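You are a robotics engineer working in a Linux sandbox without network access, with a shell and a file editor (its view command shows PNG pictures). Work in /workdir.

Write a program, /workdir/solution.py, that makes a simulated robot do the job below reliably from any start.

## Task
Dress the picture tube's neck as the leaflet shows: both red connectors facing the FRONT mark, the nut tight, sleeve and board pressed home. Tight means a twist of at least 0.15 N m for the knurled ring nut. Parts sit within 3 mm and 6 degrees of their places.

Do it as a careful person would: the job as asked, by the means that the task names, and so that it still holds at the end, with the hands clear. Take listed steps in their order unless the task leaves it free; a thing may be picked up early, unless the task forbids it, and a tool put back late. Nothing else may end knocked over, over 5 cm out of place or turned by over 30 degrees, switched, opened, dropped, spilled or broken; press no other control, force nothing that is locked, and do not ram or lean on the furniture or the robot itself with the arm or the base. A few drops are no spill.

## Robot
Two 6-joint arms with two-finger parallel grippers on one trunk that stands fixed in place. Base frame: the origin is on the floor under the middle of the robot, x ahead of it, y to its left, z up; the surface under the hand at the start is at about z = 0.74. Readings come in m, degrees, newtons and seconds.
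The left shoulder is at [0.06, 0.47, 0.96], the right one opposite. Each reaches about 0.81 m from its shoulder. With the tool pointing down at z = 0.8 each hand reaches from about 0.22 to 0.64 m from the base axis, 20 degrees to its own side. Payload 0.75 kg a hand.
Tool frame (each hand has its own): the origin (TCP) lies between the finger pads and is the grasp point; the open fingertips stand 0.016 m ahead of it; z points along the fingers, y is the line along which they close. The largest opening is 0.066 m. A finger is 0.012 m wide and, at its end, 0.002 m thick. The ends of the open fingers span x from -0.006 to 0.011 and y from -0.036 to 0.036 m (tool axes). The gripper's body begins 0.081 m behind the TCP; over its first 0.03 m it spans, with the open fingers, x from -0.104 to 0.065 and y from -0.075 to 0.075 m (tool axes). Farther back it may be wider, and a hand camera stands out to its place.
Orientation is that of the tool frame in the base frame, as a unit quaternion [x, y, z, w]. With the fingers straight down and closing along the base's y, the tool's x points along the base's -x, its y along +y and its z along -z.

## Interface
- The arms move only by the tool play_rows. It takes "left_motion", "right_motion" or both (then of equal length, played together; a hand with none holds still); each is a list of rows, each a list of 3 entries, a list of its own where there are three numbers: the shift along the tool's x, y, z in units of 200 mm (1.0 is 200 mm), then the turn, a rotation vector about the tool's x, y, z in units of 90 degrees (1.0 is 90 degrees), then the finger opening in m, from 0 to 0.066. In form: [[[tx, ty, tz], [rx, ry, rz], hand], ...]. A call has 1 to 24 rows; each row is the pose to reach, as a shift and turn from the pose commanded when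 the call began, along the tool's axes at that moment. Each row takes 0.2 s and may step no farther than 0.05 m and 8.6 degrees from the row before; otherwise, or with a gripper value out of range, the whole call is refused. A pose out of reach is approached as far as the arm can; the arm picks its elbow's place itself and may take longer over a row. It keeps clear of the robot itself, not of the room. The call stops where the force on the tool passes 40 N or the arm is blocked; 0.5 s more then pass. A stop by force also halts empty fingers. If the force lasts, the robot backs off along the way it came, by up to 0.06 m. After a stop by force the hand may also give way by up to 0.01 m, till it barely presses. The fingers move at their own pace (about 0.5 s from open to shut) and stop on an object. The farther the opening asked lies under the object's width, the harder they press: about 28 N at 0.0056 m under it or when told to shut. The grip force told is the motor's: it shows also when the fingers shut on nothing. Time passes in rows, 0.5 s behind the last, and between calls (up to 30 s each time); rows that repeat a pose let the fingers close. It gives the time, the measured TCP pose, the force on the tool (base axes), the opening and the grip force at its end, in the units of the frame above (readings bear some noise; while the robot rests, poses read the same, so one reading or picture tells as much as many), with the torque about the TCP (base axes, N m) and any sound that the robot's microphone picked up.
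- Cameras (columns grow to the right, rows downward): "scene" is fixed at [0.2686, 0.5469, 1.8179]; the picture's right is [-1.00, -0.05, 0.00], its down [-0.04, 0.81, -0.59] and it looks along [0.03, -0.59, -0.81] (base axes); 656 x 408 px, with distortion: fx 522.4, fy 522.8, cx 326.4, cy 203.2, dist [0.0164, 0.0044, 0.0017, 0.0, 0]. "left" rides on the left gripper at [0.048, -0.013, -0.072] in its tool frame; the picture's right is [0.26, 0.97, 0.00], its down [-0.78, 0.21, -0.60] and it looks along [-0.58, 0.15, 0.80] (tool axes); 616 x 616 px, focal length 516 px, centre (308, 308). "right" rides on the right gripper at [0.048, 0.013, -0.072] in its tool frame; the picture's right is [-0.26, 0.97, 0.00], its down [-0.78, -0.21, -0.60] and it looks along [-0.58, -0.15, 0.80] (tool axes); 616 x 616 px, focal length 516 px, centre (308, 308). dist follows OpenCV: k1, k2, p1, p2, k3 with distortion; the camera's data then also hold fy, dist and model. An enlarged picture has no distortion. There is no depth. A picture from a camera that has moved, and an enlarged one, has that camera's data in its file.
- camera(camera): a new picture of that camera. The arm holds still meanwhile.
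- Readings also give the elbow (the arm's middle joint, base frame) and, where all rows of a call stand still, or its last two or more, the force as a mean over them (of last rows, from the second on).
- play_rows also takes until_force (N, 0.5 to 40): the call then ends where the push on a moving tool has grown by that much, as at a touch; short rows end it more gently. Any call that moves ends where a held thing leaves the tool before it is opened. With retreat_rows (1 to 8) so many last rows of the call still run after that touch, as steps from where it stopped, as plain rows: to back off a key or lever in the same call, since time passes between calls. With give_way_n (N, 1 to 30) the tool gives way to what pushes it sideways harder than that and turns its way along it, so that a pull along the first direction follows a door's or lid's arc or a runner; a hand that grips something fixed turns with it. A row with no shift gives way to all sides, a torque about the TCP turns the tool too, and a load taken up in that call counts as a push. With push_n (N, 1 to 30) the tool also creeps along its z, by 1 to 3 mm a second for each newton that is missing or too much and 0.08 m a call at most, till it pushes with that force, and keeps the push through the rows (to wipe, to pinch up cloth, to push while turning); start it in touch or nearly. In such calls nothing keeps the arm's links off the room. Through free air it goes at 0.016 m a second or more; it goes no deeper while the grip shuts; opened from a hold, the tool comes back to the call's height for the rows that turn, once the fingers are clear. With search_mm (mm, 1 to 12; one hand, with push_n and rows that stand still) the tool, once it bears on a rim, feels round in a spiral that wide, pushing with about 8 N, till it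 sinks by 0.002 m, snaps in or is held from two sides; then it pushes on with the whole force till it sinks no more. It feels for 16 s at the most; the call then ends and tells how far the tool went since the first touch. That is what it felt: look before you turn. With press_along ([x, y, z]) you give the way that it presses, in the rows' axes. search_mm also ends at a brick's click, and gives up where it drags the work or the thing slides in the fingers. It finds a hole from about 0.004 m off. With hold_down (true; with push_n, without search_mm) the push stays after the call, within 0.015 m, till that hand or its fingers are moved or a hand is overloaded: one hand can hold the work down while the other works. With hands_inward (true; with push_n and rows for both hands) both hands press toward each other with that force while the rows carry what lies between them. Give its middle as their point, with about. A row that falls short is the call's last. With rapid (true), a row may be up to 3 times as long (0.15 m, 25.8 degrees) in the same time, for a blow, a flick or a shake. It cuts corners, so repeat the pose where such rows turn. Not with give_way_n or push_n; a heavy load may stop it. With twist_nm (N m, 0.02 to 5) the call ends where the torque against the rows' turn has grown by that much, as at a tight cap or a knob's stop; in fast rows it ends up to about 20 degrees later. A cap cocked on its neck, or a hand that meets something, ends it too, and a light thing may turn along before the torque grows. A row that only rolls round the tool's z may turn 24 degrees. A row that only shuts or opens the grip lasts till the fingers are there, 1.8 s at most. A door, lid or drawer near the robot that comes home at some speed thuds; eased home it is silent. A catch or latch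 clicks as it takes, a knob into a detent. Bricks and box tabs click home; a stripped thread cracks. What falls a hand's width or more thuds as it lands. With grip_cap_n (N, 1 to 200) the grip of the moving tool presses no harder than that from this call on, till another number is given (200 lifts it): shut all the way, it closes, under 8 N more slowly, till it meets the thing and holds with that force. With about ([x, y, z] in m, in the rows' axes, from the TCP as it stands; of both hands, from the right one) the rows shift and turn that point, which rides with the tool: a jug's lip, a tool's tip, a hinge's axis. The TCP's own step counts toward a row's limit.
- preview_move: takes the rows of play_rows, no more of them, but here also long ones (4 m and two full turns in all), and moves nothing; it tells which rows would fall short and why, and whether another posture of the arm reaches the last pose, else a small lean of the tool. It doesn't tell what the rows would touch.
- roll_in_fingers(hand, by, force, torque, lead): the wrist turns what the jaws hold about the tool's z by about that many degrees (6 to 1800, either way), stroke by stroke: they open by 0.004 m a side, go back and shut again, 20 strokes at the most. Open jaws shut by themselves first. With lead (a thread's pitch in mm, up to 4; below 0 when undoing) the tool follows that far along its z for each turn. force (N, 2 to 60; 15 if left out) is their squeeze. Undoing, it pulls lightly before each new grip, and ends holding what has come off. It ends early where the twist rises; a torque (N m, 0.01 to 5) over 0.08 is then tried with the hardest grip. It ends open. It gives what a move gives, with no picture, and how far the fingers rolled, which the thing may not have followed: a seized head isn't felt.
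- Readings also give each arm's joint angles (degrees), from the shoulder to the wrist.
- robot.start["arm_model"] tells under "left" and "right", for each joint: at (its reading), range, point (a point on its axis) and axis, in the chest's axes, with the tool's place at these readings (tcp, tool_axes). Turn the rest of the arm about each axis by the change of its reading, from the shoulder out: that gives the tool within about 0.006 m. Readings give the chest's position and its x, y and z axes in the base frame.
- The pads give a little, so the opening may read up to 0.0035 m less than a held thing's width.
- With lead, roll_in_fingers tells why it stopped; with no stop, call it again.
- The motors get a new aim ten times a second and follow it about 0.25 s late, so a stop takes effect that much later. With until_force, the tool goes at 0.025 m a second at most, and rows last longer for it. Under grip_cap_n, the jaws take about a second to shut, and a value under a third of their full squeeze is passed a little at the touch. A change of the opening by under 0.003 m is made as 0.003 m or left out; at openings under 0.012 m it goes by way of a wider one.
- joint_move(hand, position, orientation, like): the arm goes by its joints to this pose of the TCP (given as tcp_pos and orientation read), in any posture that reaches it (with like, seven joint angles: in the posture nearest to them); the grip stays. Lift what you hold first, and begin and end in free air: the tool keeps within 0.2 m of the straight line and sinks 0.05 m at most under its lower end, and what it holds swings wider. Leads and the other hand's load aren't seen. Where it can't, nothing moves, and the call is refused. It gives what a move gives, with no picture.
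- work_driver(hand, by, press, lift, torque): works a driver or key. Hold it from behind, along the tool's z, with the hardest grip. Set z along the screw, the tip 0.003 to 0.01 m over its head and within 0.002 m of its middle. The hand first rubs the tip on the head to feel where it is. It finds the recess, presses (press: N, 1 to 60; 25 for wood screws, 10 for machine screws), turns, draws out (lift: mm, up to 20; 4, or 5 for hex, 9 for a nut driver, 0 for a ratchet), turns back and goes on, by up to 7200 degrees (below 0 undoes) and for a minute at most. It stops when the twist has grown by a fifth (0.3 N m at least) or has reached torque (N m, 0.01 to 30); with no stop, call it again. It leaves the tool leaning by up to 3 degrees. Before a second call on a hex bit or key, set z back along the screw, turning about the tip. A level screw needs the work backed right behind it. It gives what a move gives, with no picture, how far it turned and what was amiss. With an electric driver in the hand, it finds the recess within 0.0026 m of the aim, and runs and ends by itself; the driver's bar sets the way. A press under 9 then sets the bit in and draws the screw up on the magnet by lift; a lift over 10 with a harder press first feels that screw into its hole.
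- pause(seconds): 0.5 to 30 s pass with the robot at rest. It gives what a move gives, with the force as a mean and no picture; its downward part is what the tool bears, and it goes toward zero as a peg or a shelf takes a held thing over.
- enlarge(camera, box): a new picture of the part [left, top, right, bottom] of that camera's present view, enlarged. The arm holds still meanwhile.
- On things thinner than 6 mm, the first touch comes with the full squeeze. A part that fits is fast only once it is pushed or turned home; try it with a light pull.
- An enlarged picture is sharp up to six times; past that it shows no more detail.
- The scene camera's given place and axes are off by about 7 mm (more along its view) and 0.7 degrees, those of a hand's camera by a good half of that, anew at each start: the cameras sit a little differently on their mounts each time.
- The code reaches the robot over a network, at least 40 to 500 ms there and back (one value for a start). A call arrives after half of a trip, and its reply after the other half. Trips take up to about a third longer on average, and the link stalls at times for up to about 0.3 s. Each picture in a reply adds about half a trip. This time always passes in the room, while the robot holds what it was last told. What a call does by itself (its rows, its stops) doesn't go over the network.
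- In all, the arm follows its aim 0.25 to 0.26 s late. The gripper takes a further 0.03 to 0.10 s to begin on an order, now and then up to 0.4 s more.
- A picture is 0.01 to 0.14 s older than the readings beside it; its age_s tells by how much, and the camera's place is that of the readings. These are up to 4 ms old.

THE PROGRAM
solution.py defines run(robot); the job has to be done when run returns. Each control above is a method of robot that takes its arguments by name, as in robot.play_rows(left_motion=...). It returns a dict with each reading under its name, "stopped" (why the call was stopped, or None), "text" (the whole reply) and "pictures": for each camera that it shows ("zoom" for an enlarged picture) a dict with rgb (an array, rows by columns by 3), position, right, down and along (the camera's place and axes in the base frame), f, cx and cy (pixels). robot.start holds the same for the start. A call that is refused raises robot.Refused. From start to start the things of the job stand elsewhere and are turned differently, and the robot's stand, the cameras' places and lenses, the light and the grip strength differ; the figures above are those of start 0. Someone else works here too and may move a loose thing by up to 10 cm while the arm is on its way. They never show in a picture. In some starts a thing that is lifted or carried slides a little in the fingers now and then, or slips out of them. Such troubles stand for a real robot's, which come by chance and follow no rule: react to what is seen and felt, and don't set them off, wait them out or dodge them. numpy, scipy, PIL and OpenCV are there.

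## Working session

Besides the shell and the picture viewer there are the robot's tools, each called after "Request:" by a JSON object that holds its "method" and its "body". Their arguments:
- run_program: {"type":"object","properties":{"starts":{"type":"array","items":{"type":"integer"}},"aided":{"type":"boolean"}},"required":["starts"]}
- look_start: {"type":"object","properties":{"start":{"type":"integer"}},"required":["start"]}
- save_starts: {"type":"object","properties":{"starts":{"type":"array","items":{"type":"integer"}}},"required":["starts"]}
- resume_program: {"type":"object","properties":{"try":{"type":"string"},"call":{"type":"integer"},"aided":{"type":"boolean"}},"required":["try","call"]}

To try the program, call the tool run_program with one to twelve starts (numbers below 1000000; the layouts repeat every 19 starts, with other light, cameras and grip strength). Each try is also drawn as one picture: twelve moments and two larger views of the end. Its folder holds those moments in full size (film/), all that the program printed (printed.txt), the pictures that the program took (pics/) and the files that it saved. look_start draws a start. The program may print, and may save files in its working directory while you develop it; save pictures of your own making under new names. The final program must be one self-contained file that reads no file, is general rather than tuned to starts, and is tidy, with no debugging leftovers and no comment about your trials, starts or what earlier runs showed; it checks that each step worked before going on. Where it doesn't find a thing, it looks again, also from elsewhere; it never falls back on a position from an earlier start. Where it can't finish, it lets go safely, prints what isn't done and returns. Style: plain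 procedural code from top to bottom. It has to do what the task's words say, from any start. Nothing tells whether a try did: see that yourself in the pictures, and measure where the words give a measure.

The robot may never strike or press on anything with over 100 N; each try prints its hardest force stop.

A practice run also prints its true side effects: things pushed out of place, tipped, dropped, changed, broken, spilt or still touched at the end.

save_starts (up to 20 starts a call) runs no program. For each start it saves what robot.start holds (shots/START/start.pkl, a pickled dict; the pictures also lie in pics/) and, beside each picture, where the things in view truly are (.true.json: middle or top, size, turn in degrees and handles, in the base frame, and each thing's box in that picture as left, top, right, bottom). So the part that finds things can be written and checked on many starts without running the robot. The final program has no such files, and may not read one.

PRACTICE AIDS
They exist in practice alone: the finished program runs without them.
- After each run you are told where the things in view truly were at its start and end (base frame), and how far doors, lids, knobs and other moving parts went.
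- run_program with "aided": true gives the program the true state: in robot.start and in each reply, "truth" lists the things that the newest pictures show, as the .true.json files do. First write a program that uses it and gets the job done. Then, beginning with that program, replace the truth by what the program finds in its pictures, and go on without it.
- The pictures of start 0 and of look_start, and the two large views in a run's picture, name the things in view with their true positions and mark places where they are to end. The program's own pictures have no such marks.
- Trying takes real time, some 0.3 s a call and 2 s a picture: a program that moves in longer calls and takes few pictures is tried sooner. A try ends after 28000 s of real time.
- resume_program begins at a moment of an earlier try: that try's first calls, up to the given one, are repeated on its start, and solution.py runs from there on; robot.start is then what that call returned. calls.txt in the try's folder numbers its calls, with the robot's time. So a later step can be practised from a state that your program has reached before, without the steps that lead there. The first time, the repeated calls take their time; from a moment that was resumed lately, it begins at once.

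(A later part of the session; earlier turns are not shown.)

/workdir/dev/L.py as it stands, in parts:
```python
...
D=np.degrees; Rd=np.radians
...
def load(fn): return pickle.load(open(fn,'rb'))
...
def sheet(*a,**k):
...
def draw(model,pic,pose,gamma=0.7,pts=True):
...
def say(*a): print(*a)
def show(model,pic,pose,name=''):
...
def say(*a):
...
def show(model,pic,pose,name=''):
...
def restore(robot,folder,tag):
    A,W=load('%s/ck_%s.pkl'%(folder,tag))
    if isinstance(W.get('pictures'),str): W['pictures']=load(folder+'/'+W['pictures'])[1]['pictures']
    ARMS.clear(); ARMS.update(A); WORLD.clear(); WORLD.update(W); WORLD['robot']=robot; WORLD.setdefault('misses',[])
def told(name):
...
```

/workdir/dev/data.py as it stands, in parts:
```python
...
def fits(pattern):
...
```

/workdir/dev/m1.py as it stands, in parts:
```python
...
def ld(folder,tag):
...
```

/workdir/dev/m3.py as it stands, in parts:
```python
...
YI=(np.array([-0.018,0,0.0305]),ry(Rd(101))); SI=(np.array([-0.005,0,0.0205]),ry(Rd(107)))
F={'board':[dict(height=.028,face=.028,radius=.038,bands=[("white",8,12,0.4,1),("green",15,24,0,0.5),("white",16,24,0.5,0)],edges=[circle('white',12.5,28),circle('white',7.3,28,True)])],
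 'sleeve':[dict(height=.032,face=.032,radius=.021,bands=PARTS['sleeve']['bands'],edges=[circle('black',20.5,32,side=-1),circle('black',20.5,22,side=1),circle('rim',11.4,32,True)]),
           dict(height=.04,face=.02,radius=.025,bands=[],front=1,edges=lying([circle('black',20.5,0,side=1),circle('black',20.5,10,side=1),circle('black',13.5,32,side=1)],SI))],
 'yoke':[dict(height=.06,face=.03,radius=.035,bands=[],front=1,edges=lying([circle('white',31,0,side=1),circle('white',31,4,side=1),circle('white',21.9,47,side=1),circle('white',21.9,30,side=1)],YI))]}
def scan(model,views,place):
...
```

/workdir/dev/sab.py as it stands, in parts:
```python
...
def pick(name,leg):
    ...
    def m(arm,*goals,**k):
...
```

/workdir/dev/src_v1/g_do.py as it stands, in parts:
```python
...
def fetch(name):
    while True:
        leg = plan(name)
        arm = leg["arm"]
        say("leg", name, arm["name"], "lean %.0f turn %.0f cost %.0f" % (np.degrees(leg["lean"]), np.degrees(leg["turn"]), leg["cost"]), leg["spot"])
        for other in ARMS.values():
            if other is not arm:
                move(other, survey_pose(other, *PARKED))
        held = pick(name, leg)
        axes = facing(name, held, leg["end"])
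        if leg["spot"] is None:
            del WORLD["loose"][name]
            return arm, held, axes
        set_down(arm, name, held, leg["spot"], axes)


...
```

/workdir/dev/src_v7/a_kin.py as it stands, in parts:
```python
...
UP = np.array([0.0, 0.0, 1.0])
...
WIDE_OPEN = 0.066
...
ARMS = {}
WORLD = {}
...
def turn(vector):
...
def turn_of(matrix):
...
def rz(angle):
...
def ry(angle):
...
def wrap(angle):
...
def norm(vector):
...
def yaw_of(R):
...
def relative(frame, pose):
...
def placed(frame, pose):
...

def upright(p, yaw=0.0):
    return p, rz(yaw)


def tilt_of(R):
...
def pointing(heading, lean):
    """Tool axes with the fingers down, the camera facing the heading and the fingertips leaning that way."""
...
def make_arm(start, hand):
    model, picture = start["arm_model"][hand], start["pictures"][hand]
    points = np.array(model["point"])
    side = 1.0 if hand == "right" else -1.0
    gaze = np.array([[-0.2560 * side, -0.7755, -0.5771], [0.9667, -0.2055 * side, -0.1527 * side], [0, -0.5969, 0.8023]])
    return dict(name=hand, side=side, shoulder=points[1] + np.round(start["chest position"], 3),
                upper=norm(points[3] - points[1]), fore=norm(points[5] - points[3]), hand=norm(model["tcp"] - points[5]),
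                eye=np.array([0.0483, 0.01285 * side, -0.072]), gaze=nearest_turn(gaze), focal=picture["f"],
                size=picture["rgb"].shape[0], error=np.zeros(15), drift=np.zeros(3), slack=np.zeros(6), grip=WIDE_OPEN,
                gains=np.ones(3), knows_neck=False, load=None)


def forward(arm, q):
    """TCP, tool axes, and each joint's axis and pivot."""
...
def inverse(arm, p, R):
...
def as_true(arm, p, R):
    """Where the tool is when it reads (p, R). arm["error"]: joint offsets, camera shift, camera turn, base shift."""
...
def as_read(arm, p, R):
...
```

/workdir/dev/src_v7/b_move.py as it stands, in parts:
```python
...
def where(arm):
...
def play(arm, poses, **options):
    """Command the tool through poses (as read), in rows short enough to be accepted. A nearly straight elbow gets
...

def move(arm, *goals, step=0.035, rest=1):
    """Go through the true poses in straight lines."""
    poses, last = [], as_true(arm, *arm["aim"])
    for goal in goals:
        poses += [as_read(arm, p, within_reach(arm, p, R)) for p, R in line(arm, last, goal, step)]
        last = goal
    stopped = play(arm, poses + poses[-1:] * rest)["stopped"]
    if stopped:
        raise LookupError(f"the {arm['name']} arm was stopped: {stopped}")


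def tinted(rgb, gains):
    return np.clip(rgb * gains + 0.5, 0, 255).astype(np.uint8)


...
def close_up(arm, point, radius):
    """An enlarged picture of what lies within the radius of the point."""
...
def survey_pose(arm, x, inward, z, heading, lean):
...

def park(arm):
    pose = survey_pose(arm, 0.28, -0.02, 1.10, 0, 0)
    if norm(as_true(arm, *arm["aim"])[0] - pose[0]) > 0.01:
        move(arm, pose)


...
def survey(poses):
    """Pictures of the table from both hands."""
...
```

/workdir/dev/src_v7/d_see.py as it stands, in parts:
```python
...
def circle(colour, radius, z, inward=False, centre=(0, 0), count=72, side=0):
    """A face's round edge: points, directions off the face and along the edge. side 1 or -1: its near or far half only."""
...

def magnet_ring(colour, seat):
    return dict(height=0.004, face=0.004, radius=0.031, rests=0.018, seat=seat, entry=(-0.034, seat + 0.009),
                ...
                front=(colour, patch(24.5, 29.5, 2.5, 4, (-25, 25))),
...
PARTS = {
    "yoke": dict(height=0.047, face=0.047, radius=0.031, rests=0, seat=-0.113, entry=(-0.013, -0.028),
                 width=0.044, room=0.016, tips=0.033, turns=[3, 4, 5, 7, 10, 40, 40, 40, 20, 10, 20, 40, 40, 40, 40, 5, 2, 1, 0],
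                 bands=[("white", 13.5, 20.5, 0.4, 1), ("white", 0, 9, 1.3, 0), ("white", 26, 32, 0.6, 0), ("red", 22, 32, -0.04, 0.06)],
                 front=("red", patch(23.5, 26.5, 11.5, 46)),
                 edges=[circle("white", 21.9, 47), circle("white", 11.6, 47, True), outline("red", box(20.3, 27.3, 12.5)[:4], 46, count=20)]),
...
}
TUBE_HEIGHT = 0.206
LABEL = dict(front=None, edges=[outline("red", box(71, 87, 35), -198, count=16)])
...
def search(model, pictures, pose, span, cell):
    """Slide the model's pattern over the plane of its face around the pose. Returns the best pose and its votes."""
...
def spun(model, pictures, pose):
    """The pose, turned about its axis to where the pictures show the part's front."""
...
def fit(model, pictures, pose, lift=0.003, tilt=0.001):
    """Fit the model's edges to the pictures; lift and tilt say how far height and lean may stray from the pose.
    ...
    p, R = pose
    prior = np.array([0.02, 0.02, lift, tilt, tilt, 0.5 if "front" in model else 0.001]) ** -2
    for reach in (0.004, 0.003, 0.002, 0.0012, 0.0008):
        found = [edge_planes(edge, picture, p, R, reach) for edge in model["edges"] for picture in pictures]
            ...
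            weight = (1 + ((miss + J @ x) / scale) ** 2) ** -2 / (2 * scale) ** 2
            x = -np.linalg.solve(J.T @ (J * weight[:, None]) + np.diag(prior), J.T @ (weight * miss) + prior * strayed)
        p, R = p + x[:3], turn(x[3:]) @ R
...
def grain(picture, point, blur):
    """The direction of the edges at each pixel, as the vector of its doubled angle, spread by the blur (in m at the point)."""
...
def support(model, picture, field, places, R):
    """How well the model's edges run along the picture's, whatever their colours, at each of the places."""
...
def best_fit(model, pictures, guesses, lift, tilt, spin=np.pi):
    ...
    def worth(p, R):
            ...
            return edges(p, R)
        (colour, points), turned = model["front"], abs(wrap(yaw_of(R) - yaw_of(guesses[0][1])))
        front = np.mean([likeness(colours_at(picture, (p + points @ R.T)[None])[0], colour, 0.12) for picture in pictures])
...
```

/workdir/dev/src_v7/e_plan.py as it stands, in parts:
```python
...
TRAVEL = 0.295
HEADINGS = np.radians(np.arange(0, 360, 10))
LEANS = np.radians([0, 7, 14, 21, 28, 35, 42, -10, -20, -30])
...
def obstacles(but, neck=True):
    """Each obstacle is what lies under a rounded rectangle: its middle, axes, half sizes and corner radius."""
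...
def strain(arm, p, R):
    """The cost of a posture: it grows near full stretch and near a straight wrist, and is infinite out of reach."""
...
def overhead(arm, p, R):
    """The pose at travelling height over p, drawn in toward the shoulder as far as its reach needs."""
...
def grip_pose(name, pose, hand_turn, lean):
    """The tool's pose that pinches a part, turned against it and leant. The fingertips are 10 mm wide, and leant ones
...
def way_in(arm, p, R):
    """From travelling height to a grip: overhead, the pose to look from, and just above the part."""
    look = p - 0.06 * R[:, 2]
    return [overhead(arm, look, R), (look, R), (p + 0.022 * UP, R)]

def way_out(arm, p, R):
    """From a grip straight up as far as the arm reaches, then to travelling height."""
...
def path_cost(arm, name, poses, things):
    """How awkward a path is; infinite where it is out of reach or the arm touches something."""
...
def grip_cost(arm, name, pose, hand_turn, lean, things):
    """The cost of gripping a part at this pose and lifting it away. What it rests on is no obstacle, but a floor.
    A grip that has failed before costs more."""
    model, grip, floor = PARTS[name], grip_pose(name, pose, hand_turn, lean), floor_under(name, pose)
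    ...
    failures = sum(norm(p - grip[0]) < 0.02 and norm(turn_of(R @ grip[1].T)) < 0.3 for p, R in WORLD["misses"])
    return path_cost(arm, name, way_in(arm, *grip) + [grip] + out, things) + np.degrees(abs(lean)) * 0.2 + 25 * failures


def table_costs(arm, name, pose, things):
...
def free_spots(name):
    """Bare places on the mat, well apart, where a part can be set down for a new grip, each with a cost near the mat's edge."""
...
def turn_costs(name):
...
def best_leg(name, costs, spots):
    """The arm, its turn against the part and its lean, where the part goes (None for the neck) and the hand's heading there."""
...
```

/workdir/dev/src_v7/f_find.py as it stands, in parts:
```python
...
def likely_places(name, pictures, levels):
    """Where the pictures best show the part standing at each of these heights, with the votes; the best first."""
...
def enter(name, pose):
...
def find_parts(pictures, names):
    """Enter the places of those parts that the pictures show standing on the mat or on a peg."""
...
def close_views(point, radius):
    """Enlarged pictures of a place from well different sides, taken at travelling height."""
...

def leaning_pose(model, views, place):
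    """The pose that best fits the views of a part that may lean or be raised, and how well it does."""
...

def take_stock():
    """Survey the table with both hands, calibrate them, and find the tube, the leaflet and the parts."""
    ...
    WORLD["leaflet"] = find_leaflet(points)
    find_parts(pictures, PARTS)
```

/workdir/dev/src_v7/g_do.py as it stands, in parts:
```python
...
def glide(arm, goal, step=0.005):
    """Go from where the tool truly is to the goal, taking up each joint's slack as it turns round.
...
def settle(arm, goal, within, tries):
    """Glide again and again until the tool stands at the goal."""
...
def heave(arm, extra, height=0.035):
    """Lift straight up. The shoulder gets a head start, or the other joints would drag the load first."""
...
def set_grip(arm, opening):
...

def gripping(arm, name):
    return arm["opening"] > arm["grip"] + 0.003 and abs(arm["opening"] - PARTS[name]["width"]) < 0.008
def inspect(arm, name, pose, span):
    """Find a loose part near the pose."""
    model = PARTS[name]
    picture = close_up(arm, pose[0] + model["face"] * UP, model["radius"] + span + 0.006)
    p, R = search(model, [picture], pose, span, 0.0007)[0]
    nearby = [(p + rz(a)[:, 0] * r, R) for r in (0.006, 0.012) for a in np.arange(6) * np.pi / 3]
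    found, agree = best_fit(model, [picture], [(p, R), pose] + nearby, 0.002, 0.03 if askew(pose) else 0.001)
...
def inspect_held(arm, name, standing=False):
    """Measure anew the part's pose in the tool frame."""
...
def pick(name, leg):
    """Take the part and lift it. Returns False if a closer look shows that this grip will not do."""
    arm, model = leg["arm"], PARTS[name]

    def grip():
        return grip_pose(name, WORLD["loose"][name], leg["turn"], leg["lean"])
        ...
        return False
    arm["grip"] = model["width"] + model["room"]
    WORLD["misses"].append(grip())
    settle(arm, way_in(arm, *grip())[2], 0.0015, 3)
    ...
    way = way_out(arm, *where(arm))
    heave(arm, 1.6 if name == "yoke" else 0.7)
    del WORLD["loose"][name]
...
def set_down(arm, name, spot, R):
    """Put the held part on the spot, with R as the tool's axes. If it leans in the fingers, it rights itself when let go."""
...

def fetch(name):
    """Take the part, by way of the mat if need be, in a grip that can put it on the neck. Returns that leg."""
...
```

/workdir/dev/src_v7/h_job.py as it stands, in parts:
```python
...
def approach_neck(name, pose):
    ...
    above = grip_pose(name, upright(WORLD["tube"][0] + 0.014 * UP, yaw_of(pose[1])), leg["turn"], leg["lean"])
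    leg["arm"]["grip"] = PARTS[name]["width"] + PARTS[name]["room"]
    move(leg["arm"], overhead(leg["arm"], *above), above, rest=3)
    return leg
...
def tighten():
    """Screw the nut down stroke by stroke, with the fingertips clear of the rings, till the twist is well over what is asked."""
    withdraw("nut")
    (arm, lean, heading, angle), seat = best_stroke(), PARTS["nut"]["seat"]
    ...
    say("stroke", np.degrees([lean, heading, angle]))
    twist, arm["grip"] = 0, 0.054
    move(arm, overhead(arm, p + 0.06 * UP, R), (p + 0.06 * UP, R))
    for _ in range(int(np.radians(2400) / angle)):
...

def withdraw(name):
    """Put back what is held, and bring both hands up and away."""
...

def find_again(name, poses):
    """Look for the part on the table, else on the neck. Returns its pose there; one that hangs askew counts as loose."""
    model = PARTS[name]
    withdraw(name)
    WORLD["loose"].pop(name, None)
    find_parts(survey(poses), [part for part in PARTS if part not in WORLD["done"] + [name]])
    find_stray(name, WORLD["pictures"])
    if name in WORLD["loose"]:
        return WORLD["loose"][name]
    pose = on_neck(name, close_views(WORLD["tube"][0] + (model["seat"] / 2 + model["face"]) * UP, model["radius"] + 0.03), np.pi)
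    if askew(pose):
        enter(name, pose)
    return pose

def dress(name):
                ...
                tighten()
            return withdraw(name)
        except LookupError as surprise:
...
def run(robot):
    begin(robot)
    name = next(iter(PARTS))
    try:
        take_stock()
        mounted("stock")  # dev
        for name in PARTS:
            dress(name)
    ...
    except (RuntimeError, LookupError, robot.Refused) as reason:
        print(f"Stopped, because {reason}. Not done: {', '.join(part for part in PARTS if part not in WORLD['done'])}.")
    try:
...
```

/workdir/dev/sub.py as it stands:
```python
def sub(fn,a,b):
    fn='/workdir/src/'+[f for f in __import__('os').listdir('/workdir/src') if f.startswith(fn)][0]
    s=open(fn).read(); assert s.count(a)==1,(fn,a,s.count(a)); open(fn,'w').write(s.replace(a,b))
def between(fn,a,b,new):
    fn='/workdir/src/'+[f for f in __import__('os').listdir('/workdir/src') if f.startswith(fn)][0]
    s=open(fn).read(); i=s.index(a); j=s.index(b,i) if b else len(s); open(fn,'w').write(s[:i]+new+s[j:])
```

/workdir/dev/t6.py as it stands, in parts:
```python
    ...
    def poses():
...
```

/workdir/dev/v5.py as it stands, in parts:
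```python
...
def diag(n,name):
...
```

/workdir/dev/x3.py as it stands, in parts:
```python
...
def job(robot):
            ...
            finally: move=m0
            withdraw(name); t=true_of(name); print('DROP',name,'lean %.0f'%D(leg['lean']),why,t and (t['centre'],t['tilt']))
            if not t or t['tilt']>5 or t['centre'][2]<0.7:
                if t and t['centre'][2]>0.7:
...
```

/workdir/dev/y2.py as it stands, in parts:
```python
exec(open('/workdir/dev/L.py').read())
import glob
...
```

View /workdir/pics/a.png

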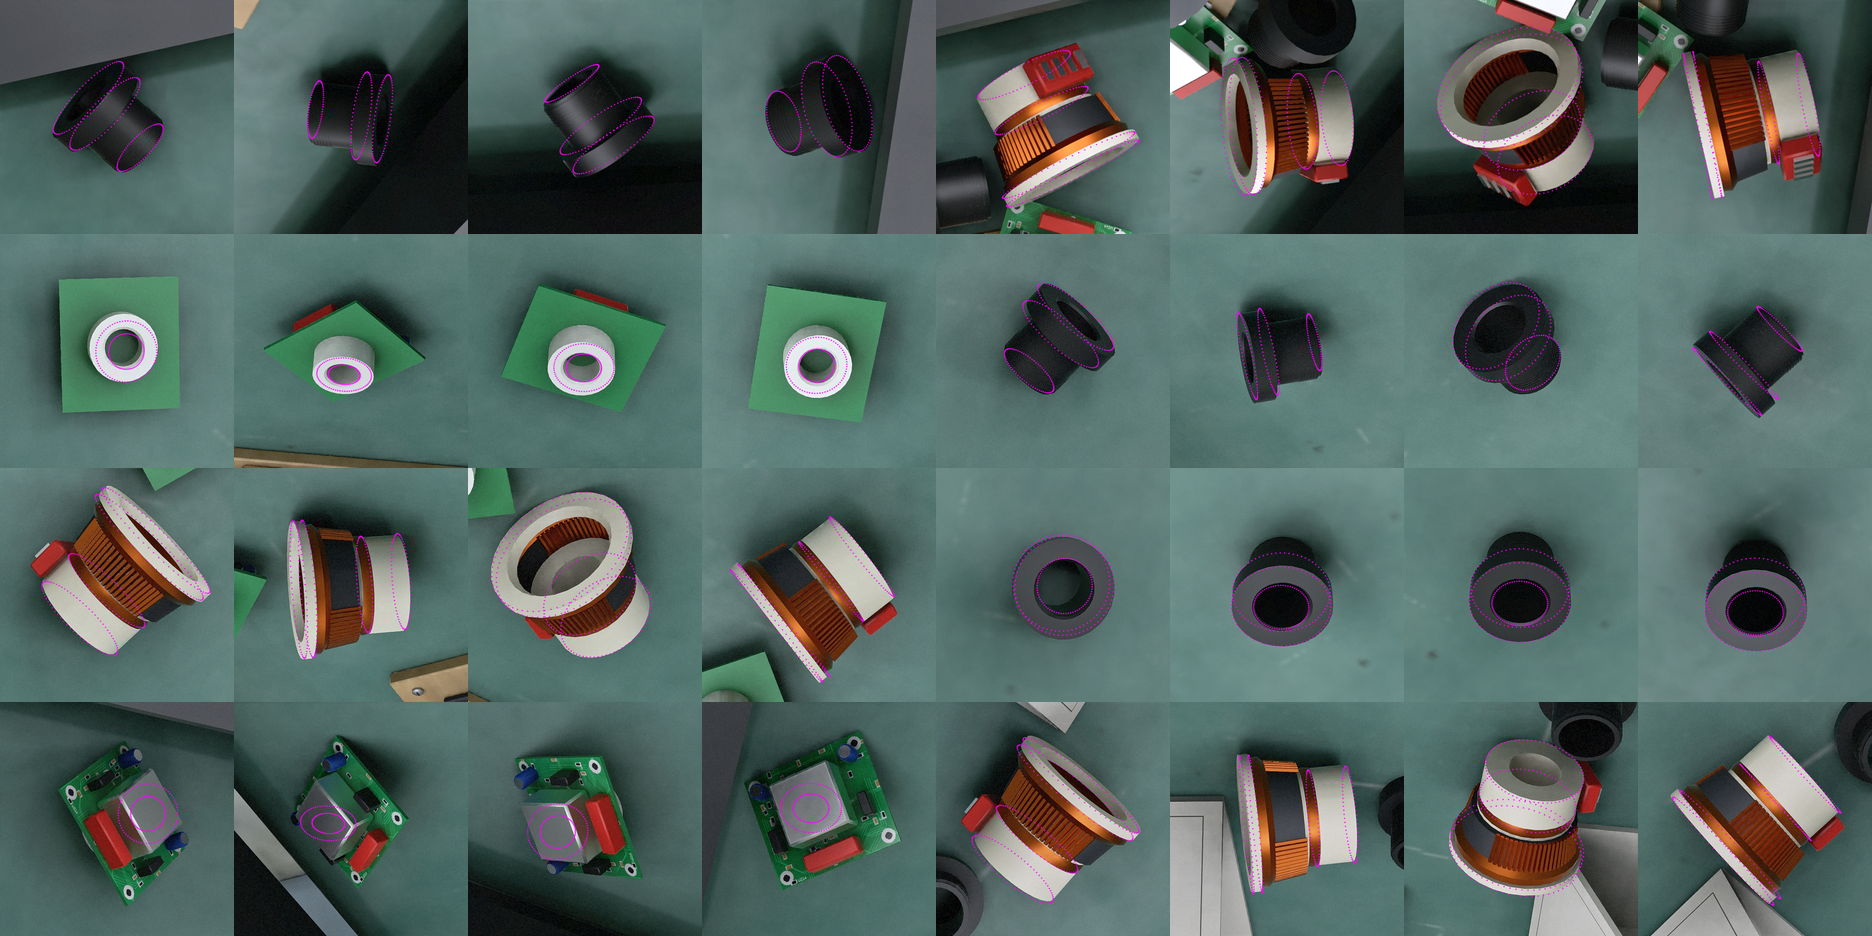

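```bash
cd /workdir && cat > dev/m4.py <<'E'
import sys; sys.path.insert(0,'/workdir/dev')
from m3 import *
from scipy.optimize import minimize
S=[]
for fn in sorted(glob.glob('/workdir/runs/049_*/views_*.pkl')):
    f,name=re.match(r'(.*)/views_(.*).pkl',fn).groups(); ld(f,'down_'+name); v=load(fn); place=WORLD['loose'][name][0]
    (s,q),m=max([(scan(m,v,place),m) for m in F[name]],key=lambda b:b[0][0])
    if s<0.2: continue
    fields=[grain(p,q[0]+0.02*UP,0.0004) for p in v]
    def sup(edges,p,R): return np.mean([support(dict(edges=edges),a,b,p[None],R)[0] for a,b in zip(v,fields)])
    if 'front' in m:
        I=YI if name=='yoke' else SI; own=[dict(e,at=(e['at']-I[0])@I[1],off=e['off']@I[1],along=e['along']@I[1]) for e in m['edges']]
        P=lambda x:(q[0]+q[1]@(I[0]+x[:3]/1000),q[1]@rz(x[3]/30)@I[1]@ry(x[4]/30))
        r=minimize(lambda x:-sup(own,*P(x)),np.zeros(5),method='Nelder-Mead',options=dict(initial_simplex=np.r_[np.zeros((1,5)),np.eye(5)]))
        p,R=P(r.x); print(f[-6:],name,'sup %.2f z %.1f tilt %.1f'%(-r.fun,(p[2]-WORLD['table'])*1000,D(tilt_of(R))))
        for side in (1,-1):
            g=sorted([(sup([circle('x',rr,z,side=side)],p,R),rr,z) for rr in np.arange(10,33,0.5) for z in range(0,49)],reverse=True); out=[]
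            for s_,rr,z in g:
                if all(abs(rr-a)+abs(z-b)>2.5 for _,a,b in out): out.append((round(float(s_),2),float(rr),z))
                if len(out)>6: break
            print('   side',side,out)
    else:
        mm=dict(m,edges=[circle('white',14.3,28)]) if name=='board' else m
        q=fit(mm,v,q)[0]; print(f[-6:],name,'z',(q[0][2]-WORLD['table'])*1000)
        print('  ',[(float(rr),round(float(sup([circle('x',rr,PARTS[name]['height'])],*q)),2)) for rr in np.arange(6,22,0.4) if sup([circle('x',rr,PARTS[name]['height'])],*q)>0.3])
E
python3 dev/m4.py
```

```text
start0 sleeve sup 0.55 z 22.2 tilt 106.0
   side 1 [(0.76, 13.5, 32), (0.63, 21.0, 0), (0.56, 11.5, 33), (0.48, 21.0, 9), (0.44, 15.5, 31), (0.33, 19.0, 10), (0.32, 19.0, 1)]
   side -1 [(0.49, 21.0, 0), (0.4, 24.5, 1), (0.32, 26.5, 2), (0.28, 29.5, 2), (0.25, 31.5, 3), (0.23, 12.5, 0), (0.23, 15.0, 1)]
start0 yoke sup 0.74 z 29.5 tilt 101.3
   side 1 [(0.86, 31.0, 4), (0.83, 23.0, 0), (0.76, 21.0, 31), (0.74, 29.0, 8), (0.74, 30.5, 0), (0.72, 21.5, 47), (0.6, 27.0, 10)]
   side -1 [(0.79, 21.0, 4), (0.67, 23.5, 0), (0.59, 31.0, 0), (0.58, 10.0, 8), (0.55, 19.0, 3), (0.54, 24.0, 4), (0.51, 17.5, 0)]
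start1 board z -0.3454570527773315
   []
start1 sleeve sup 0.57 z 23.1 tilt 105.8
   side 1 [(0.77, 13.5, 32), (0.71, 11.5, 1), (0.63, 11.5, 33), (0.52, 21.0, 0), (0.5, 13.5, 0), (0.49, 20.0, 10), (0.42, 19.0, 1)]
   side -1 [(0.84, 21.0, 0), (0.71, 11.0, 0), (0.55, 23.5, 1), (0.52, 13.0, 1), (0.45, 26.5, 1), (0.42, 15.0, 2), (0.42, 18.0, 0)]
start1 yoke sup 0.72 z 31.5 tilt 101.7
   side 1 [(0.89, 21.5, 47), (0.87, 30.5, 4), (0.83, 21.5, 31), (0.83, 23.0, 0), (0.7, 28.5, 8), (0.6, 27.5, 4), (0.58, 19.5, 48)]
   side -1 [(0.79, 31.0, 0), (0.78, 21.0, 4), (0.63, 24.0, 0), (0.56, 24.0, 4), (0.52, 27.0, 4), (0.51, 18.0, 4), (0.51, 28.0, 0)]
start2 sleeve z -0.9624261390813738
   []
start3 yoke sup 0.72 z 29.7 tilt 101.9
   side 1 [(0.87, 29.5, 4), (0.83, 21.5, 47), (0.79, 21.5, 31), (0.75, 27.5, 0), (0.75, 21.5, 26), (0.73, 30.5, 0), (0.66, 23.5, 25)]
   side -1 [(0.63, 14.0, 2), (0.63, 10.5, 2), (0.55, 17.0, 2), (0.44, 20.0, 2), (0.44, 21.5, 7), (0.43, 18.5, 7), (0.42, 10.0, 7)]
```

```bash
cd /workdir && sed -i "s/PARTS\[name\]\['height'\])\]/PARTS[name]['height']*1000)]/g" dev/m4.py && python3 dev/m4.py | grep -A1 'board z\|sleeve z'; python3 - <<'E'
import sys; sys.path.insert(0,'/workdir/dev')
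from L import *
ims=[]
for f,idx in (('050_start85',(25,27,28,29,30,31)),('050_start44',(25,27,28,29,30,31)),('050_start42',(58,59,60,61,62,63))):
    F=load('/workdir/runs/%s/fits.pkl'%f)
    ims+=[draw(PARTS[F[i][0]],F[i][1],F[i][2]) for i in idx]
sheet(ims,'/workdir/pics/a.png',6,0.5)
E
```

```text
start1 board z -0.3454570527773315
   [(6.4, 0.4), (6.800000000000001, 0.54), (7.200000000000001, 0.69), (7.600000000000001, 0.8), (8.000000000000002, 0.85), (8.400000000000002, 0.84), (8.800000000000002, 0.74), (9.200000000000003, 0.55), (9.600000000000003, 0.32), (12.800000000000006, 0.35), (13.200000000000006, 0.61), (13.600000000000007, 0.82), (14.000000000000007, 0.9), (14.400000000000007, 0.82), (14.800000000000008, 0.64), (15.200000000000008, 0.45), (15.600000000000009, 0.32)]
--
start2 sleeve z -0.9624261390813738
   [(10.400000000000004, 0.33), (10.800000000000004, 0.51), (11.200000000000005, 0.68), (11.600000000000005, 0.78), (12.000000000000005, 0.82), (12.400000000000006, 0.78), (12.800000000000006, 0.67), (13.200000000000006, 0.51), (13.600000000000007, 0.33), (20.000000000000014, 0.42), (20.400000000000013, 0.59), (20.80000000000001, 0.68), (21.200000000000014, 0.67), (21.600000000000016, 0.57)]
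```

View /workdir/pics/a.png

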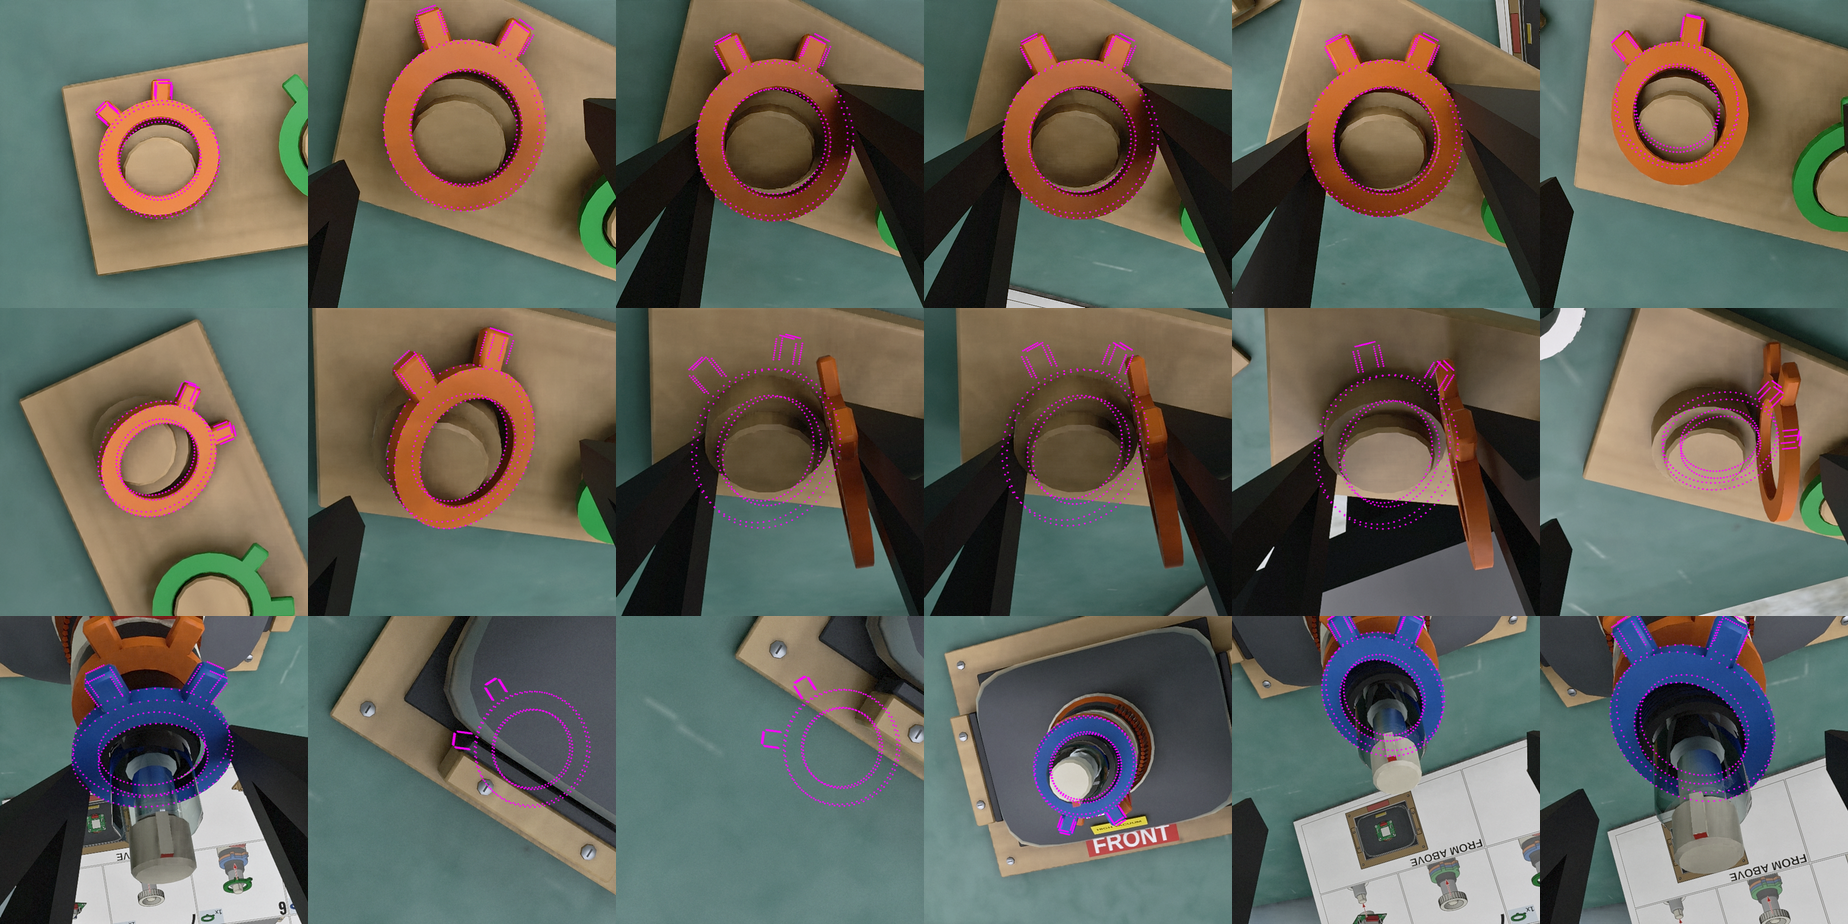

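```bash
cd /workdir && python3 - <<'E'
import sys; sys.path.insert(0,'dev')
from sub import *
# models
sub('d','''def magnet_ring(colour, seat):''','''def toppled(part, foot, tilt, rims, **model):
    """A part that lies on its side with its top toward x. Only the near halves of its rims are sure to be seen."""
    p, R = np.array(foot) / 1000, ry(np.radians(tilt))
    edges = [dict(rim, at=p + rim["at"] @ R.T, off=rim["off"] @ R.T, along=rim["along"] @ R.T, side=1) for rim in rims]
    return dict(model, part=part, lies=(p, R), edges=edges, rests=0, turns=[0, 15] + [np.inf] * 15 + [15, 0])


def upturned(part, height, **model):
    return dict(model, part=part, lies=(height * UP, ry(np.pi)), height=height, face=height, rests=0, room=0.016, turns=[0] * 19)


def magnet_ring(colour, seat):''')
sub('d','''TUBE_HEIGHT = 0.206''','''ORDER = tuple(PARTS)
# The ways in which a part can lie after a fall, each in a frame on the mat; lies: the part's pose in that frame.
PARTS.update({
    "toppled yoke": toppled("yoke", (-18, 0, 30.4), 101, [circle("white", r, z) for r, z in ((31, 0), (31, 4), (21.7, 31), (21.9, 47))],
                            height=0.06, face=0.035, radius=0.04, width=0.053, room=0.013, tips=0.020,
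                            bands=[("orange", 0, 28, 0.03, 0.2), ("white", 10, 33, 0.05, 0.25)]),
    "toppled sleeve": toppled("sleeve", (-3, 0, 22.7), 106, [circle("black", r, z) for r, z in ((21, 0), (21, 10), (13.5, 32))],
                              height=0.043, face=0.022, radius=0.032, width=0.042, room=0.016, tips=0.015,
                              bands=[("black", 0, 18, 0.5, 1), ("mat", 28, 35, -0.1, 0.5)]),
    "upturned sleeve": upturned("sleeve", 0.032, radius=0.021, width=0.042, tips=0.022, bands=PARTS["sleeve"]["bands"],
                                edges=[circle("black", 21, 32, side=-1), circle("black", 21, 22, side=1), circle("rim", 12, 32, True)]),
    "upturned board": upturned("board", 0.028, radius=0.038, width=0.028, tips=0.0195,
                               bands=[("white", 9, 13, 0.4, 1), ("green", 17, 24, -0.1, 0.4), ("white", 18, 24, 0.5, 0)],
                               edges=[circle("white", 14, 28), circle("white", 8.2, 28, True)]),
})
TUBE_HEIGHT = 0.206''')
# fits in the part's own axes
sub('d','''    prior = np.array([0.02, 0.02, lift, tilt, tilt, 0.5 if "front" in model else 0.001]) ** -2
''','''    spread = block_diag(R, R) / [0.02, 0.02, lift, tilt, tilt, 0.5 if "front" in model else 0.001]
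    prior = spread @ spread.T
''')
sub('d','''np.diag(prior), J.T @ (weight * miss) + prior * strayed)''','''prior, J.T @ (weight * miss) + prior @ strayed)''')
sub('d','''abs(wrap(yaw_of(R) - yaw_of(guesses[0][1])))''','''abs(yaw_of(guesses[0][1].T @ R))''')
sub('a','''knows_neck=False, load=None)''','''knows_neck=False, part=ORDER[0], load=None)''')
sub('a','''def upright(p''','''def backed(pose, distance):
    return pose[0] - distance * pose[1][:, 2], pose[1]


def upright(p''')
# moves
sub('b','''def move(arm, *goals, step=0.035, rest=1):''','''def follow(arm, poses, rest):
    stopped = play(arm, poses + poses[-1:] * rest)["stopped"]
    if stopped:
        raise LookupError(f"the {arm['name']} arm was stopped: {stopped}")


def move(arm, *goals, step=0.035, rest=1):''')
sub('b','''        last = goal
    stopped = play(arm, poses + poses[-1:] * rest)["stopped"]
    if stopped:
        raise LookupError(f"the {arm['name']} arm was stopped: {stopped}")
''','''        last = goal
    follow(arm, poses, rest)


def swing(arm, goal):
    """Go to the true pose by turning each joint evenly."""
    first, last = inverse(arm, *arm["aim"]), inverse(arm, *as_read(arm, *goal))
    follow(arm, [forward(arm, q)[:2] for q in np.linspace(first, last, 6 + int(norm(last - first) / 0.1))[1:]], 3)
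''')
sub('b','''def park(arm):
    pose = survey_pose(arm, 0.28, -0.02, 1.10, 0, 0)
    if norm(as_true(arm, *arm["aim"])[0] - pose[0]) > 0.01:
        move(arm, pose)
''','''def park(arm, by=move):
    pose = survey_pose(arm, 0.28, -0.02, 1.10, 0, 0)
    if norm(as_true(arm, *arm["aim"])[0] - pose[0]) > 0.01:
        by(arm, pose)
''')
# planning
sub('e','''    A grip that has failed before costs more."""''','''    A grip costs more if it has failed before, or if it closes along the slope of a leaning part."""''')
sub('e','''    return path_cost(arm, name, way_in(arm, *grip) + [grip] + out, things) + np.degrees(abs(lean)) * 0.2 + 25 * failures
''','''    slope = abs(pose[1][:, 2] @ grip[1][:, 1])
    return path_cost(arm, name, way_in(arm, *grip) + [grip] + out, things) + np.degrees(abs(lean)) * 0.2 + 25 * failures + 200 * slope
''')
sub('e','''    look = p - 0.06 * R[:, 2]
    return [overhead(arm, look, R), (look, R), (p + 0.022 * UP, R)]''','''    look = backed((p, R), 0.06)
    return [overhead(arm, *look), look, (p + 0.022 * UP, R)]''')
# finding
between('f','def leaning_pose','def take_stock','''def leaning_pose(model, views, pose):
    """The pose that best fits the views of a part that may lean or be raised against this one, and how well it does."""
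    (place, axes), fits = pose, []
    for R in [axes] + [axes @ turn(0.35 * rz(a)[:, 0]) for a in np.arange(8) * np.pi / 4]:
        found = [search(model, views, (place + z * axes[:, 2], R), 0.02, 0.001) for z in np.arange(-0.012, 0.025, 0.004)]
        fits.append(fit(model, views, spun(model, views, max(found, key=lambda f: f[1])[0]), 0.01, 0.3))
    best = max(fits, key=lambda f: f[1])
    return max(best, fit(model, views, spun(model, views, best[0]), 0.01, 0.3), key=lambda f: f[1])


def fallen_pose(model, views, place):
    """The pose on the mat, near the place, that best fits the edges of a fallen part, and how well it does."""
    fields, steps = [grain(view, place, 0.0008) for view in views], np.arange(-0.033, 0.034, 0.0015)
    places = np.stack(np.broadcast_arrays(place[0] + steps[:, None], place[1] + steps, WORLD["table"]), -1).reshape(-1, 3)
    yaws = np.radians(np.arange(0, 360, 5))
    scores = np.mean([[support(model, view, field, places, rz(a)) for a in yaws] for view, field in zip(views, fields)], 0)
    i, j = np.unravel_index(scores.argmax(), scores.shape)
    return upright(places[j], yaws[i]), scores[i, j]


def forms_of(name):
    """The part's name, and those of the ways in which it can lie."""
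    return [form for form, model in PARTS.items() if model.get("part", form) == name]


def find_stray(name, pictures):
    """Look closely at the likeliest places of a part that was moved or has fallen, and enter it where and as it is seen."""
    model, fallen, tried = PARTS[name], forms_of(name)[1:], [WORLD["tube"][0]]
    places = likely_places(name, pictures, (0, 0.009, 0.018, 0.04, 0.06)) + [likely_places(form, pictures, [0])[0] for form in fallen]
    for (place, _), votes in sorted(places, key=lambda found: -found[1]):
        if votes < 0.1 or min(norm((place - other)[:2]) for other in tried) < 0.03:
            continue
        tried.append(place)
        views = close_views(place + model["face"] * UP, model["radius"] + 0.03)
        if not views:
            continue
        form, pose, agree = name, *leaning_pose(model, views, upright(place))
        say("stray", name, place.round(3), "votes %.1f" % votes, pose[0].round(4), "tilt %.0f agree %.2f" % (np.degrees(tilt_of(pose[1])), agree))
        if agree <= 0.24 and fallen:
            form, pose, agree = max(((other, *fallen_pose(PARTS[other], views, place)) for other in fallen), key=lambda f: f[2])
            say("   or", form, pose[0].round(4), "agree %.2f" % agree)
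        show(PARTS[form], views[0], pose, form)
        if agree > 0.24:
            return enter(form, pose)


''')
sub('f','find_parts(pictures, PARTS)','find_parts(pictures, ORDER)')
# doing
sub('g','''def gripping(arm, name):''','''def open_for(arm, name):
    arm["part"], arm["grip"] = name, PARTS[name]["width"] + PARTS[name]["room"]


def gripping(arm, name):''')
sub('g','''close_up(arm, pose[0] + model["face"] * UP, model["radius"] + span + 0.006)''','''close_up(arm, pose[0] + model["face"] * pose[1][:, 2], model["radius"] + span + 0.006)''')
sub('g','''(p + rz(a)[:, 0] * r, R)''','''(p + R @ rz(a)[:, 0] * r, R)''')
sub('g','''    arm, model = leg["arm"], PARTS[name]

    def grip():''','''    arm = leg["arm"]

    def grip():''')
sub('g','''    arm["grip"] = model["width"] + model["room"]
''','''    open_for(arm, name)
''')
sub('g','''1.6 if name == "yoke" else 0.7''','''1.6 if "yoke" in name else 0.7''')
sub('g','''def fetch(name):''','''def offer(giver, held):
    """Hold a part out between the arms with its top toward the other hand, so that both hands lean alike. Returns its pose."""
    half = (np.pi - tilt_of(held[1])) / 2
    place, axes = np.array([0.36, 0, 1.22 - 0.2 * np.cos(half)]), turn([-giver["side"] * half, 0, 0])
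    tools = [placed((place, axes @ rz(a)), relative(held, upright(np.zeros(3)))) for a in HEADINGS]
    park(giver)
    swing(giver, min(tools, key=lambda tool: strain(giver, *tool) - 60 * giver["side"] * tool[1][1, 2]))
    return placed(where(giver), held)


def receive(taker, giver, name, pose, landing):
    """Grip the offered part by its top, well apart from the other hand. landing: the cost of setting it down, by lean.
    Returns the index of the lean."""
    model, views = PARTS[name], []

    def grip(i, j):
        return placed(pose, grip_pose(name, upright(np.zeros(3)), HEADINGS[i], LEANS[j]))

    def cost(i, j):
        crowding = 500 * max(0, grip(i, j)[1][:, 2] @ where(giver)[1][:, 2] + 0.25)
        return max(strain(taker, *backed(grip(i, j), d)) for d in (0, 0.09)) + turn_costs(name)[i, 0] + landing[j] + crowding

    taker["grip"] = WIDE_OPEN
    for distance in (0.09, 0.075, 0.06):
        chosen = min(np.ndindex(len(HEADINGS), len(LEANS)), key=lambda choice: cost(*choice))
        say("receive", chosen, "cost %.0f" % cost(*chosen), np.degrees(inverse(taker, *grip(*chosen))).round(), np.degrees(inverse(giver, *where(giver))).round())
        if np.isinf(cost(*chosen)):
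            raise RuntimeError(f"the {name} cannot be handed over")
        swing(taker, backed(grip(*chosen), distance))
        views.append(close_up(taker, pose[0] + model["face"] * pose[1][:, 2], model["radius"] + 0.025))
        was = pose  # dev
        pose = leaning_pose(model, views, pose)[0]
        show(model, views[-1], pose, name)
        say("  offered", ((pose[0] - was[0]) @ was[1] * 1000).round(1), np.degrees(turn_of(was[1].T @ pose[1])).round(1))
    open_for(taker, name)
    settle(taker, (grip(*chosen)[0] + 0.022 * pose[1][:, 2], grip(*chosen)[1]), 0.0015, 3)
    pose = inspect(taker, name, pose, 0.004)
    settle(taker, grip(*chosen), 0.001, 4)
    held = relative(where(taker), pose)
    set_grip(taker, model["width"] - 0.012)
    if not gripping(taker, name):
        raise LookupError(f"the {name} is not between the other hand's fingers")
    giver["load"], taker["load"] = None, (held[0] * (1, 0, 1), held[1])
    return chosen[1]


def stand_up(form):
    """Take a fallen part, pass it to the other hand and set it down upright."""
    name, things = PARTS[form]["part"], obstacles(form)
    costs = np.array([table_costs(arm, form, WORLD["loose"][form], things) + turn_costs(form) for arm in ARMS.values()])
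    costs += 100 * np.maximum(0, -np.cos(HEADINGS)[:, None] * LEANS)
    leg = best_leg(form, costs[:, None, None], [None])
    say("stand up", form, leg["arm"]["name"], "lean %.0f turn %.0f cost %.0f" % (np.degrees(leg["lean"]), np.degrees(leg["turn"]), leg["cost"]))
    if not pick(form, leg):
        raise LookupError(f"the {form} needs another grip")
    giver, taker = sorted(ARMS.values(), key=lambda arm: arm is not leg["arm"])
    spots, risks = free_spots(name)
    if not spots:
        raise RuntimeError(f"there is no room to stand the {name} up")
    landing = np.array([table_costs(taker, name, upright(spot), things) + risk for spot, risk in zip(spots, risks)])
    try:
        lean = receive(taker, giver, name, offer(giver, placed(giver["load"], PARTS[form]["lies"])), landing.min((0, 1)))
        spot, heading = np.unravel_index(landing[..., lean].argmin(), landing.shape[:2])
        WORLD["put_back"] = spots[spot], pointing(HEADINGS[heading], LEANS[lean])
    finally:
        for arm in sorted(ARMS.values(), key=lambda arm: arm["load"] is not None):
            set_grip(arm, arm["grip"] if arm["load"] else WIDE_OPEN)
            glide(arm, backed(where(arm), 0.05), 0.01)
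            park(arm, swing)
    inspect_held(taker, name)
    set_down(taker, name, *WORLD["put_back"])


def fetch(name):''')
# job
sub('h','''    withdraw(name)
    costs = mounting''','''    withdraw()
    costs = mounting''')
sub('h','''    leg["arm"]["grip"] = PARTS[name]["width"] + PARTS[name]["room"]
''','''    open_for(leg["arm"], name)
''')
sub('h','withdraw("nut")','withdraw()')
sub('h','''    twist, arm["grip"] = 0, 0.054
''','''    twist = 0
    open_for(arm, "nut")
''')
between('h','def withdraw(name):','def find_again','''def withdraw():
    """Put back what is held, and bring both hands up and away."""
    for arm in ARMS.values():
        holds = arm["load"] is not None and gripping(arm, arm["part"])
        if where(arm)[0][2] < WORLD["table"] + TRAVEL - 0.02 or arm["load"]:
            if not holds:
                set_grip(arm, max(arm["opening"], PARTS[arm["part"]]["width"] + 0.008))
            heave(arm, 0.3, 0.03)
            move(arm, *way_out(arm, *where(arm)))
        if holds:
            set_down(arm, arm["part"], *WORLD["put_back"])
        arm["load"] = None
        park(arm)


''')
between('h','def find_again','    if name in WORLD["loose"]:\n        return','''def find_again(name, poses):
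    """Look for the part on the table and stand it up if it has fallen over; else look on the neck.
    Returns its pose there; one that hangs askew counts as loose."""
    model = PARTS[name]
    withdraw()
    for form in forms_of(name):
        WORLD["loose"].pop(form, None)
    find_parts(survey(poses), [part for part in ORDER if part not in WORLD["done"] + [name]])
    find_stray(name, WORLD["pictures"])
    for form in forms_of(name)[1:]:
        if form in WORLD["loose"]:
            stand_up(form)
''')
sub('h','return withdraw(name)','return withdraw()')
sub('h','''    name = next(iter(PARTS))
''','')
sub('h','for name in PARTS:','for name in ORDER:')
sub('h','for part in PARTS if part not in WORLD[\'done\'])','for part in ORDER if part not in WORLD[\'done\'])')
sub('h','''            withdraw(name)
    except''','''            withdraw()
    except''')
E
grep -n 'withdraw(' src/* dev/x3.py dev/sab.py; sed -i 's/withdraw(name)/withdraw()/' dev/x3.py
python3 - <<'E'
for f in ('/workdir/dev/L.py','/workdir/dev/m1.py'):
    s=open(f).read().replace("WORLD.setdefault('misses',[])","WORLD.setdefault('misses',[]); [a.setdefault('part','yoke') for a in ARMS.values()]"); open(f,'w').write(s)
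E
cat > dev/m5.py <<'E'
import sys; sys.path.insert(0,'/workdir/dev')
from L import *
from m1 import ld
import glob,re,L
G=L.__dict__
for fn in sorted(glob.glob('/workdir/runs/049_*/views_*.pkl')):
    f,name=re.match(r'(.*)/views_(.*).pkl',fn).groups(); ld(f,'down_'+name); v=load(fn); place=WORLD['loose'][name][0]
    t0=time.time(); o=[(form,*fallen_pose(PARTS[form],v,place)) for form in forms_of(name)[1:]]
    print(f[-6:],name,[(a,round(float(c),2)) for a,b,c in o],'%.1fs'%(time.time()-t0),'lean agree %.2f'%leaning_pose(PARTS[name],v,upright(place))[1])
    form,pose,s=max(o,key=lambda b:b[2])
    if s<0.24: continue
    for pic in v:
        G['close_up']=lambda *a:pic
        try: inspect(None,form,(pose[0]+[0.002,-0.002,0],pose[1]),0.018)
        except LookupError as e: print(e)
    del WORLD['loose'][name]; things=obstacles(form)
    costs=np.array([table_costs(arm,form,pose,things)+turn_costs(form) for arm in ARMS.values()]); print('   grips',np.isfinite(costs).sum((1,2)),costs.min((1,2)))
E
python3 dev/m5.py
```

```text
src/h_job.py:111:    withdraw()
src/h_job.py:175:    withdraw()
src/h_job.py:204:def withdraw():
src/h_job.py:223:    withdraw()
src/h_job.py:253:            return withdraw()
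src/h_job.py:274:            withdraw()
dev/x3.py:24:            withdraw(name); t=true_of(name); print('DROP',name,'lean %.0f'%D(leg['lean']),why,t and (t['centre'],t['tilt']))
start0 sleeve [('toppled sleeve', 0.35), ('upturned sleeve', 0.11)] 11.7s lean agree 0.11
#0  inspect toppled sleeve [-2.4  2.3  0.5] 0.0 agree 0.38
#1  inspect toppled sleeve [-1.5  1.1  0. ] 0.0 agree 0.42
#2  inspect toppled sleeve [-3.   2.6 -0.2] -0.0 agree 0.21
the toppled sleeve is not where it was
#3  inspect toppled sleeve [-2.2  1.9 -0.1] 0.0 agree 0.45
   grips [0 0] [inf inf]
start0 yoke [('toppled yoke', 0.51)] 5.4s lean agree 0.10
#4  inspect toppled yoke [-2.8  2.9 -0.3] 0.0 agree 0.44
#5  inspect toppled yoke [-2.7  2.4 -0.1] 0.0 agree 0.42
#6  inspect toppled yoke [-2.5  3.1 -0.4] 0.0 agree 0.53
#7  inspect toppled yoke [-2.9  1.5  0.1] -0.0 agree 0.23
the toppled yoke is not where it was
   grips [26 23] [19.044  25.4414]
start1 board [('upturned board', 0.61)] 8.6s lean agree 0.09
#8  inspect upturned board [-2.8  0.9 -0.7] -0.0 agree 0.73
#9  inspect upturned board [-3.   2.6  0.6] -0.0 agree 0.80
#10  inspect upturned board [-2.3  1.2 -0. ] -0.0 agree 0.78
#11  inspect upturned board [-2.5  1.3 -0.6] 0.0 agree 0.77
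   grips [  1 251] [36.6085  0.    ]
start1 sleeve [('toppled sleeve', 0.42), ('upturned sleeve', 0.11)] 15.0s lean agree 0.13
#12  inspect toppled sleeve [-1.3  2.3 -0.3] 0.0 agree 0.42
#13  inspect toppled sleeve [ 15.6 -10.3   0. ] 0.0 agree 0.09
the toppled sleeve is not where it was
#14  inspect toppled sleeve [-1.6  2.1 -0.2] 0.0 agree 0.50
#15  inspect toppled sleeve [22.2  0.9 -0. ] 0.0 agree 0.07
the toppled sleeve is not where it was
   grips [ 0 18] [   inf 1.7959]
start1 yoke [('toppled yoke', 0.52)] 6.2s lean agree 0.12
#16  inspect toppled yoke [-2.3  2.2  0.6] -0.0 agree 0.39
#17  inspect toppled yoke [2.1 1.  0. ] -0.0 agree 0.20
the toppled yoke is not where it was
#18  inspect toppled yoke [-0.8  1.2 -0.6] -0.0 agree 0.50
#19  inspect toppled yoke [-2.6  1.6  0.2] -0.0 agree 0.29
   grips [ 0 29] [   inf 1.5588]
start2 sleeve [('toppled sleeve', 0.14), ('upturned sleeve', 0.55)] 12.7s lean agree 0.18
#20  inspect upturned sleeve [-1.1  2.7 -0.9] 0.0 agree 0.60
#21  inspect upturned sleeve [-1.1  3.7  1.6] 0.0 agree 0.60
#22  inspect upturned sleeve [-2.5  2.7 -0.7] -0.0 agree 0.59
#23  inspect upturned sleeve [-0.8  0.9  1.6] -0.0 agree 0.62
   grips [  0 264] [   inf 0.1375]
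start3 board [('upturned board', 0.14)] 5.8s lean agree 0.49
start3 yoke [('toppled yoke', 0.53)] 6.0s lean agree 0.14
#24  inspect toppled yoke [-2.8  1.5 -0.4] -0.0 agree 0.55
#25  inspect toppled yoke [ 17.5 -16.6  -0. ] -0.0 agree 0.12
the toppled yoke is not where it was
#26  inspect toppled yoke [-2.6  3.3  0.2] -0.0 agree 0.61
#27  inspect toppled yoke [ 12.1 -29.4  -0. ] -0.0 agree 0.11
the toppled yoke is not where it was
   grips [ 0 27] [   inf 19.323]
```

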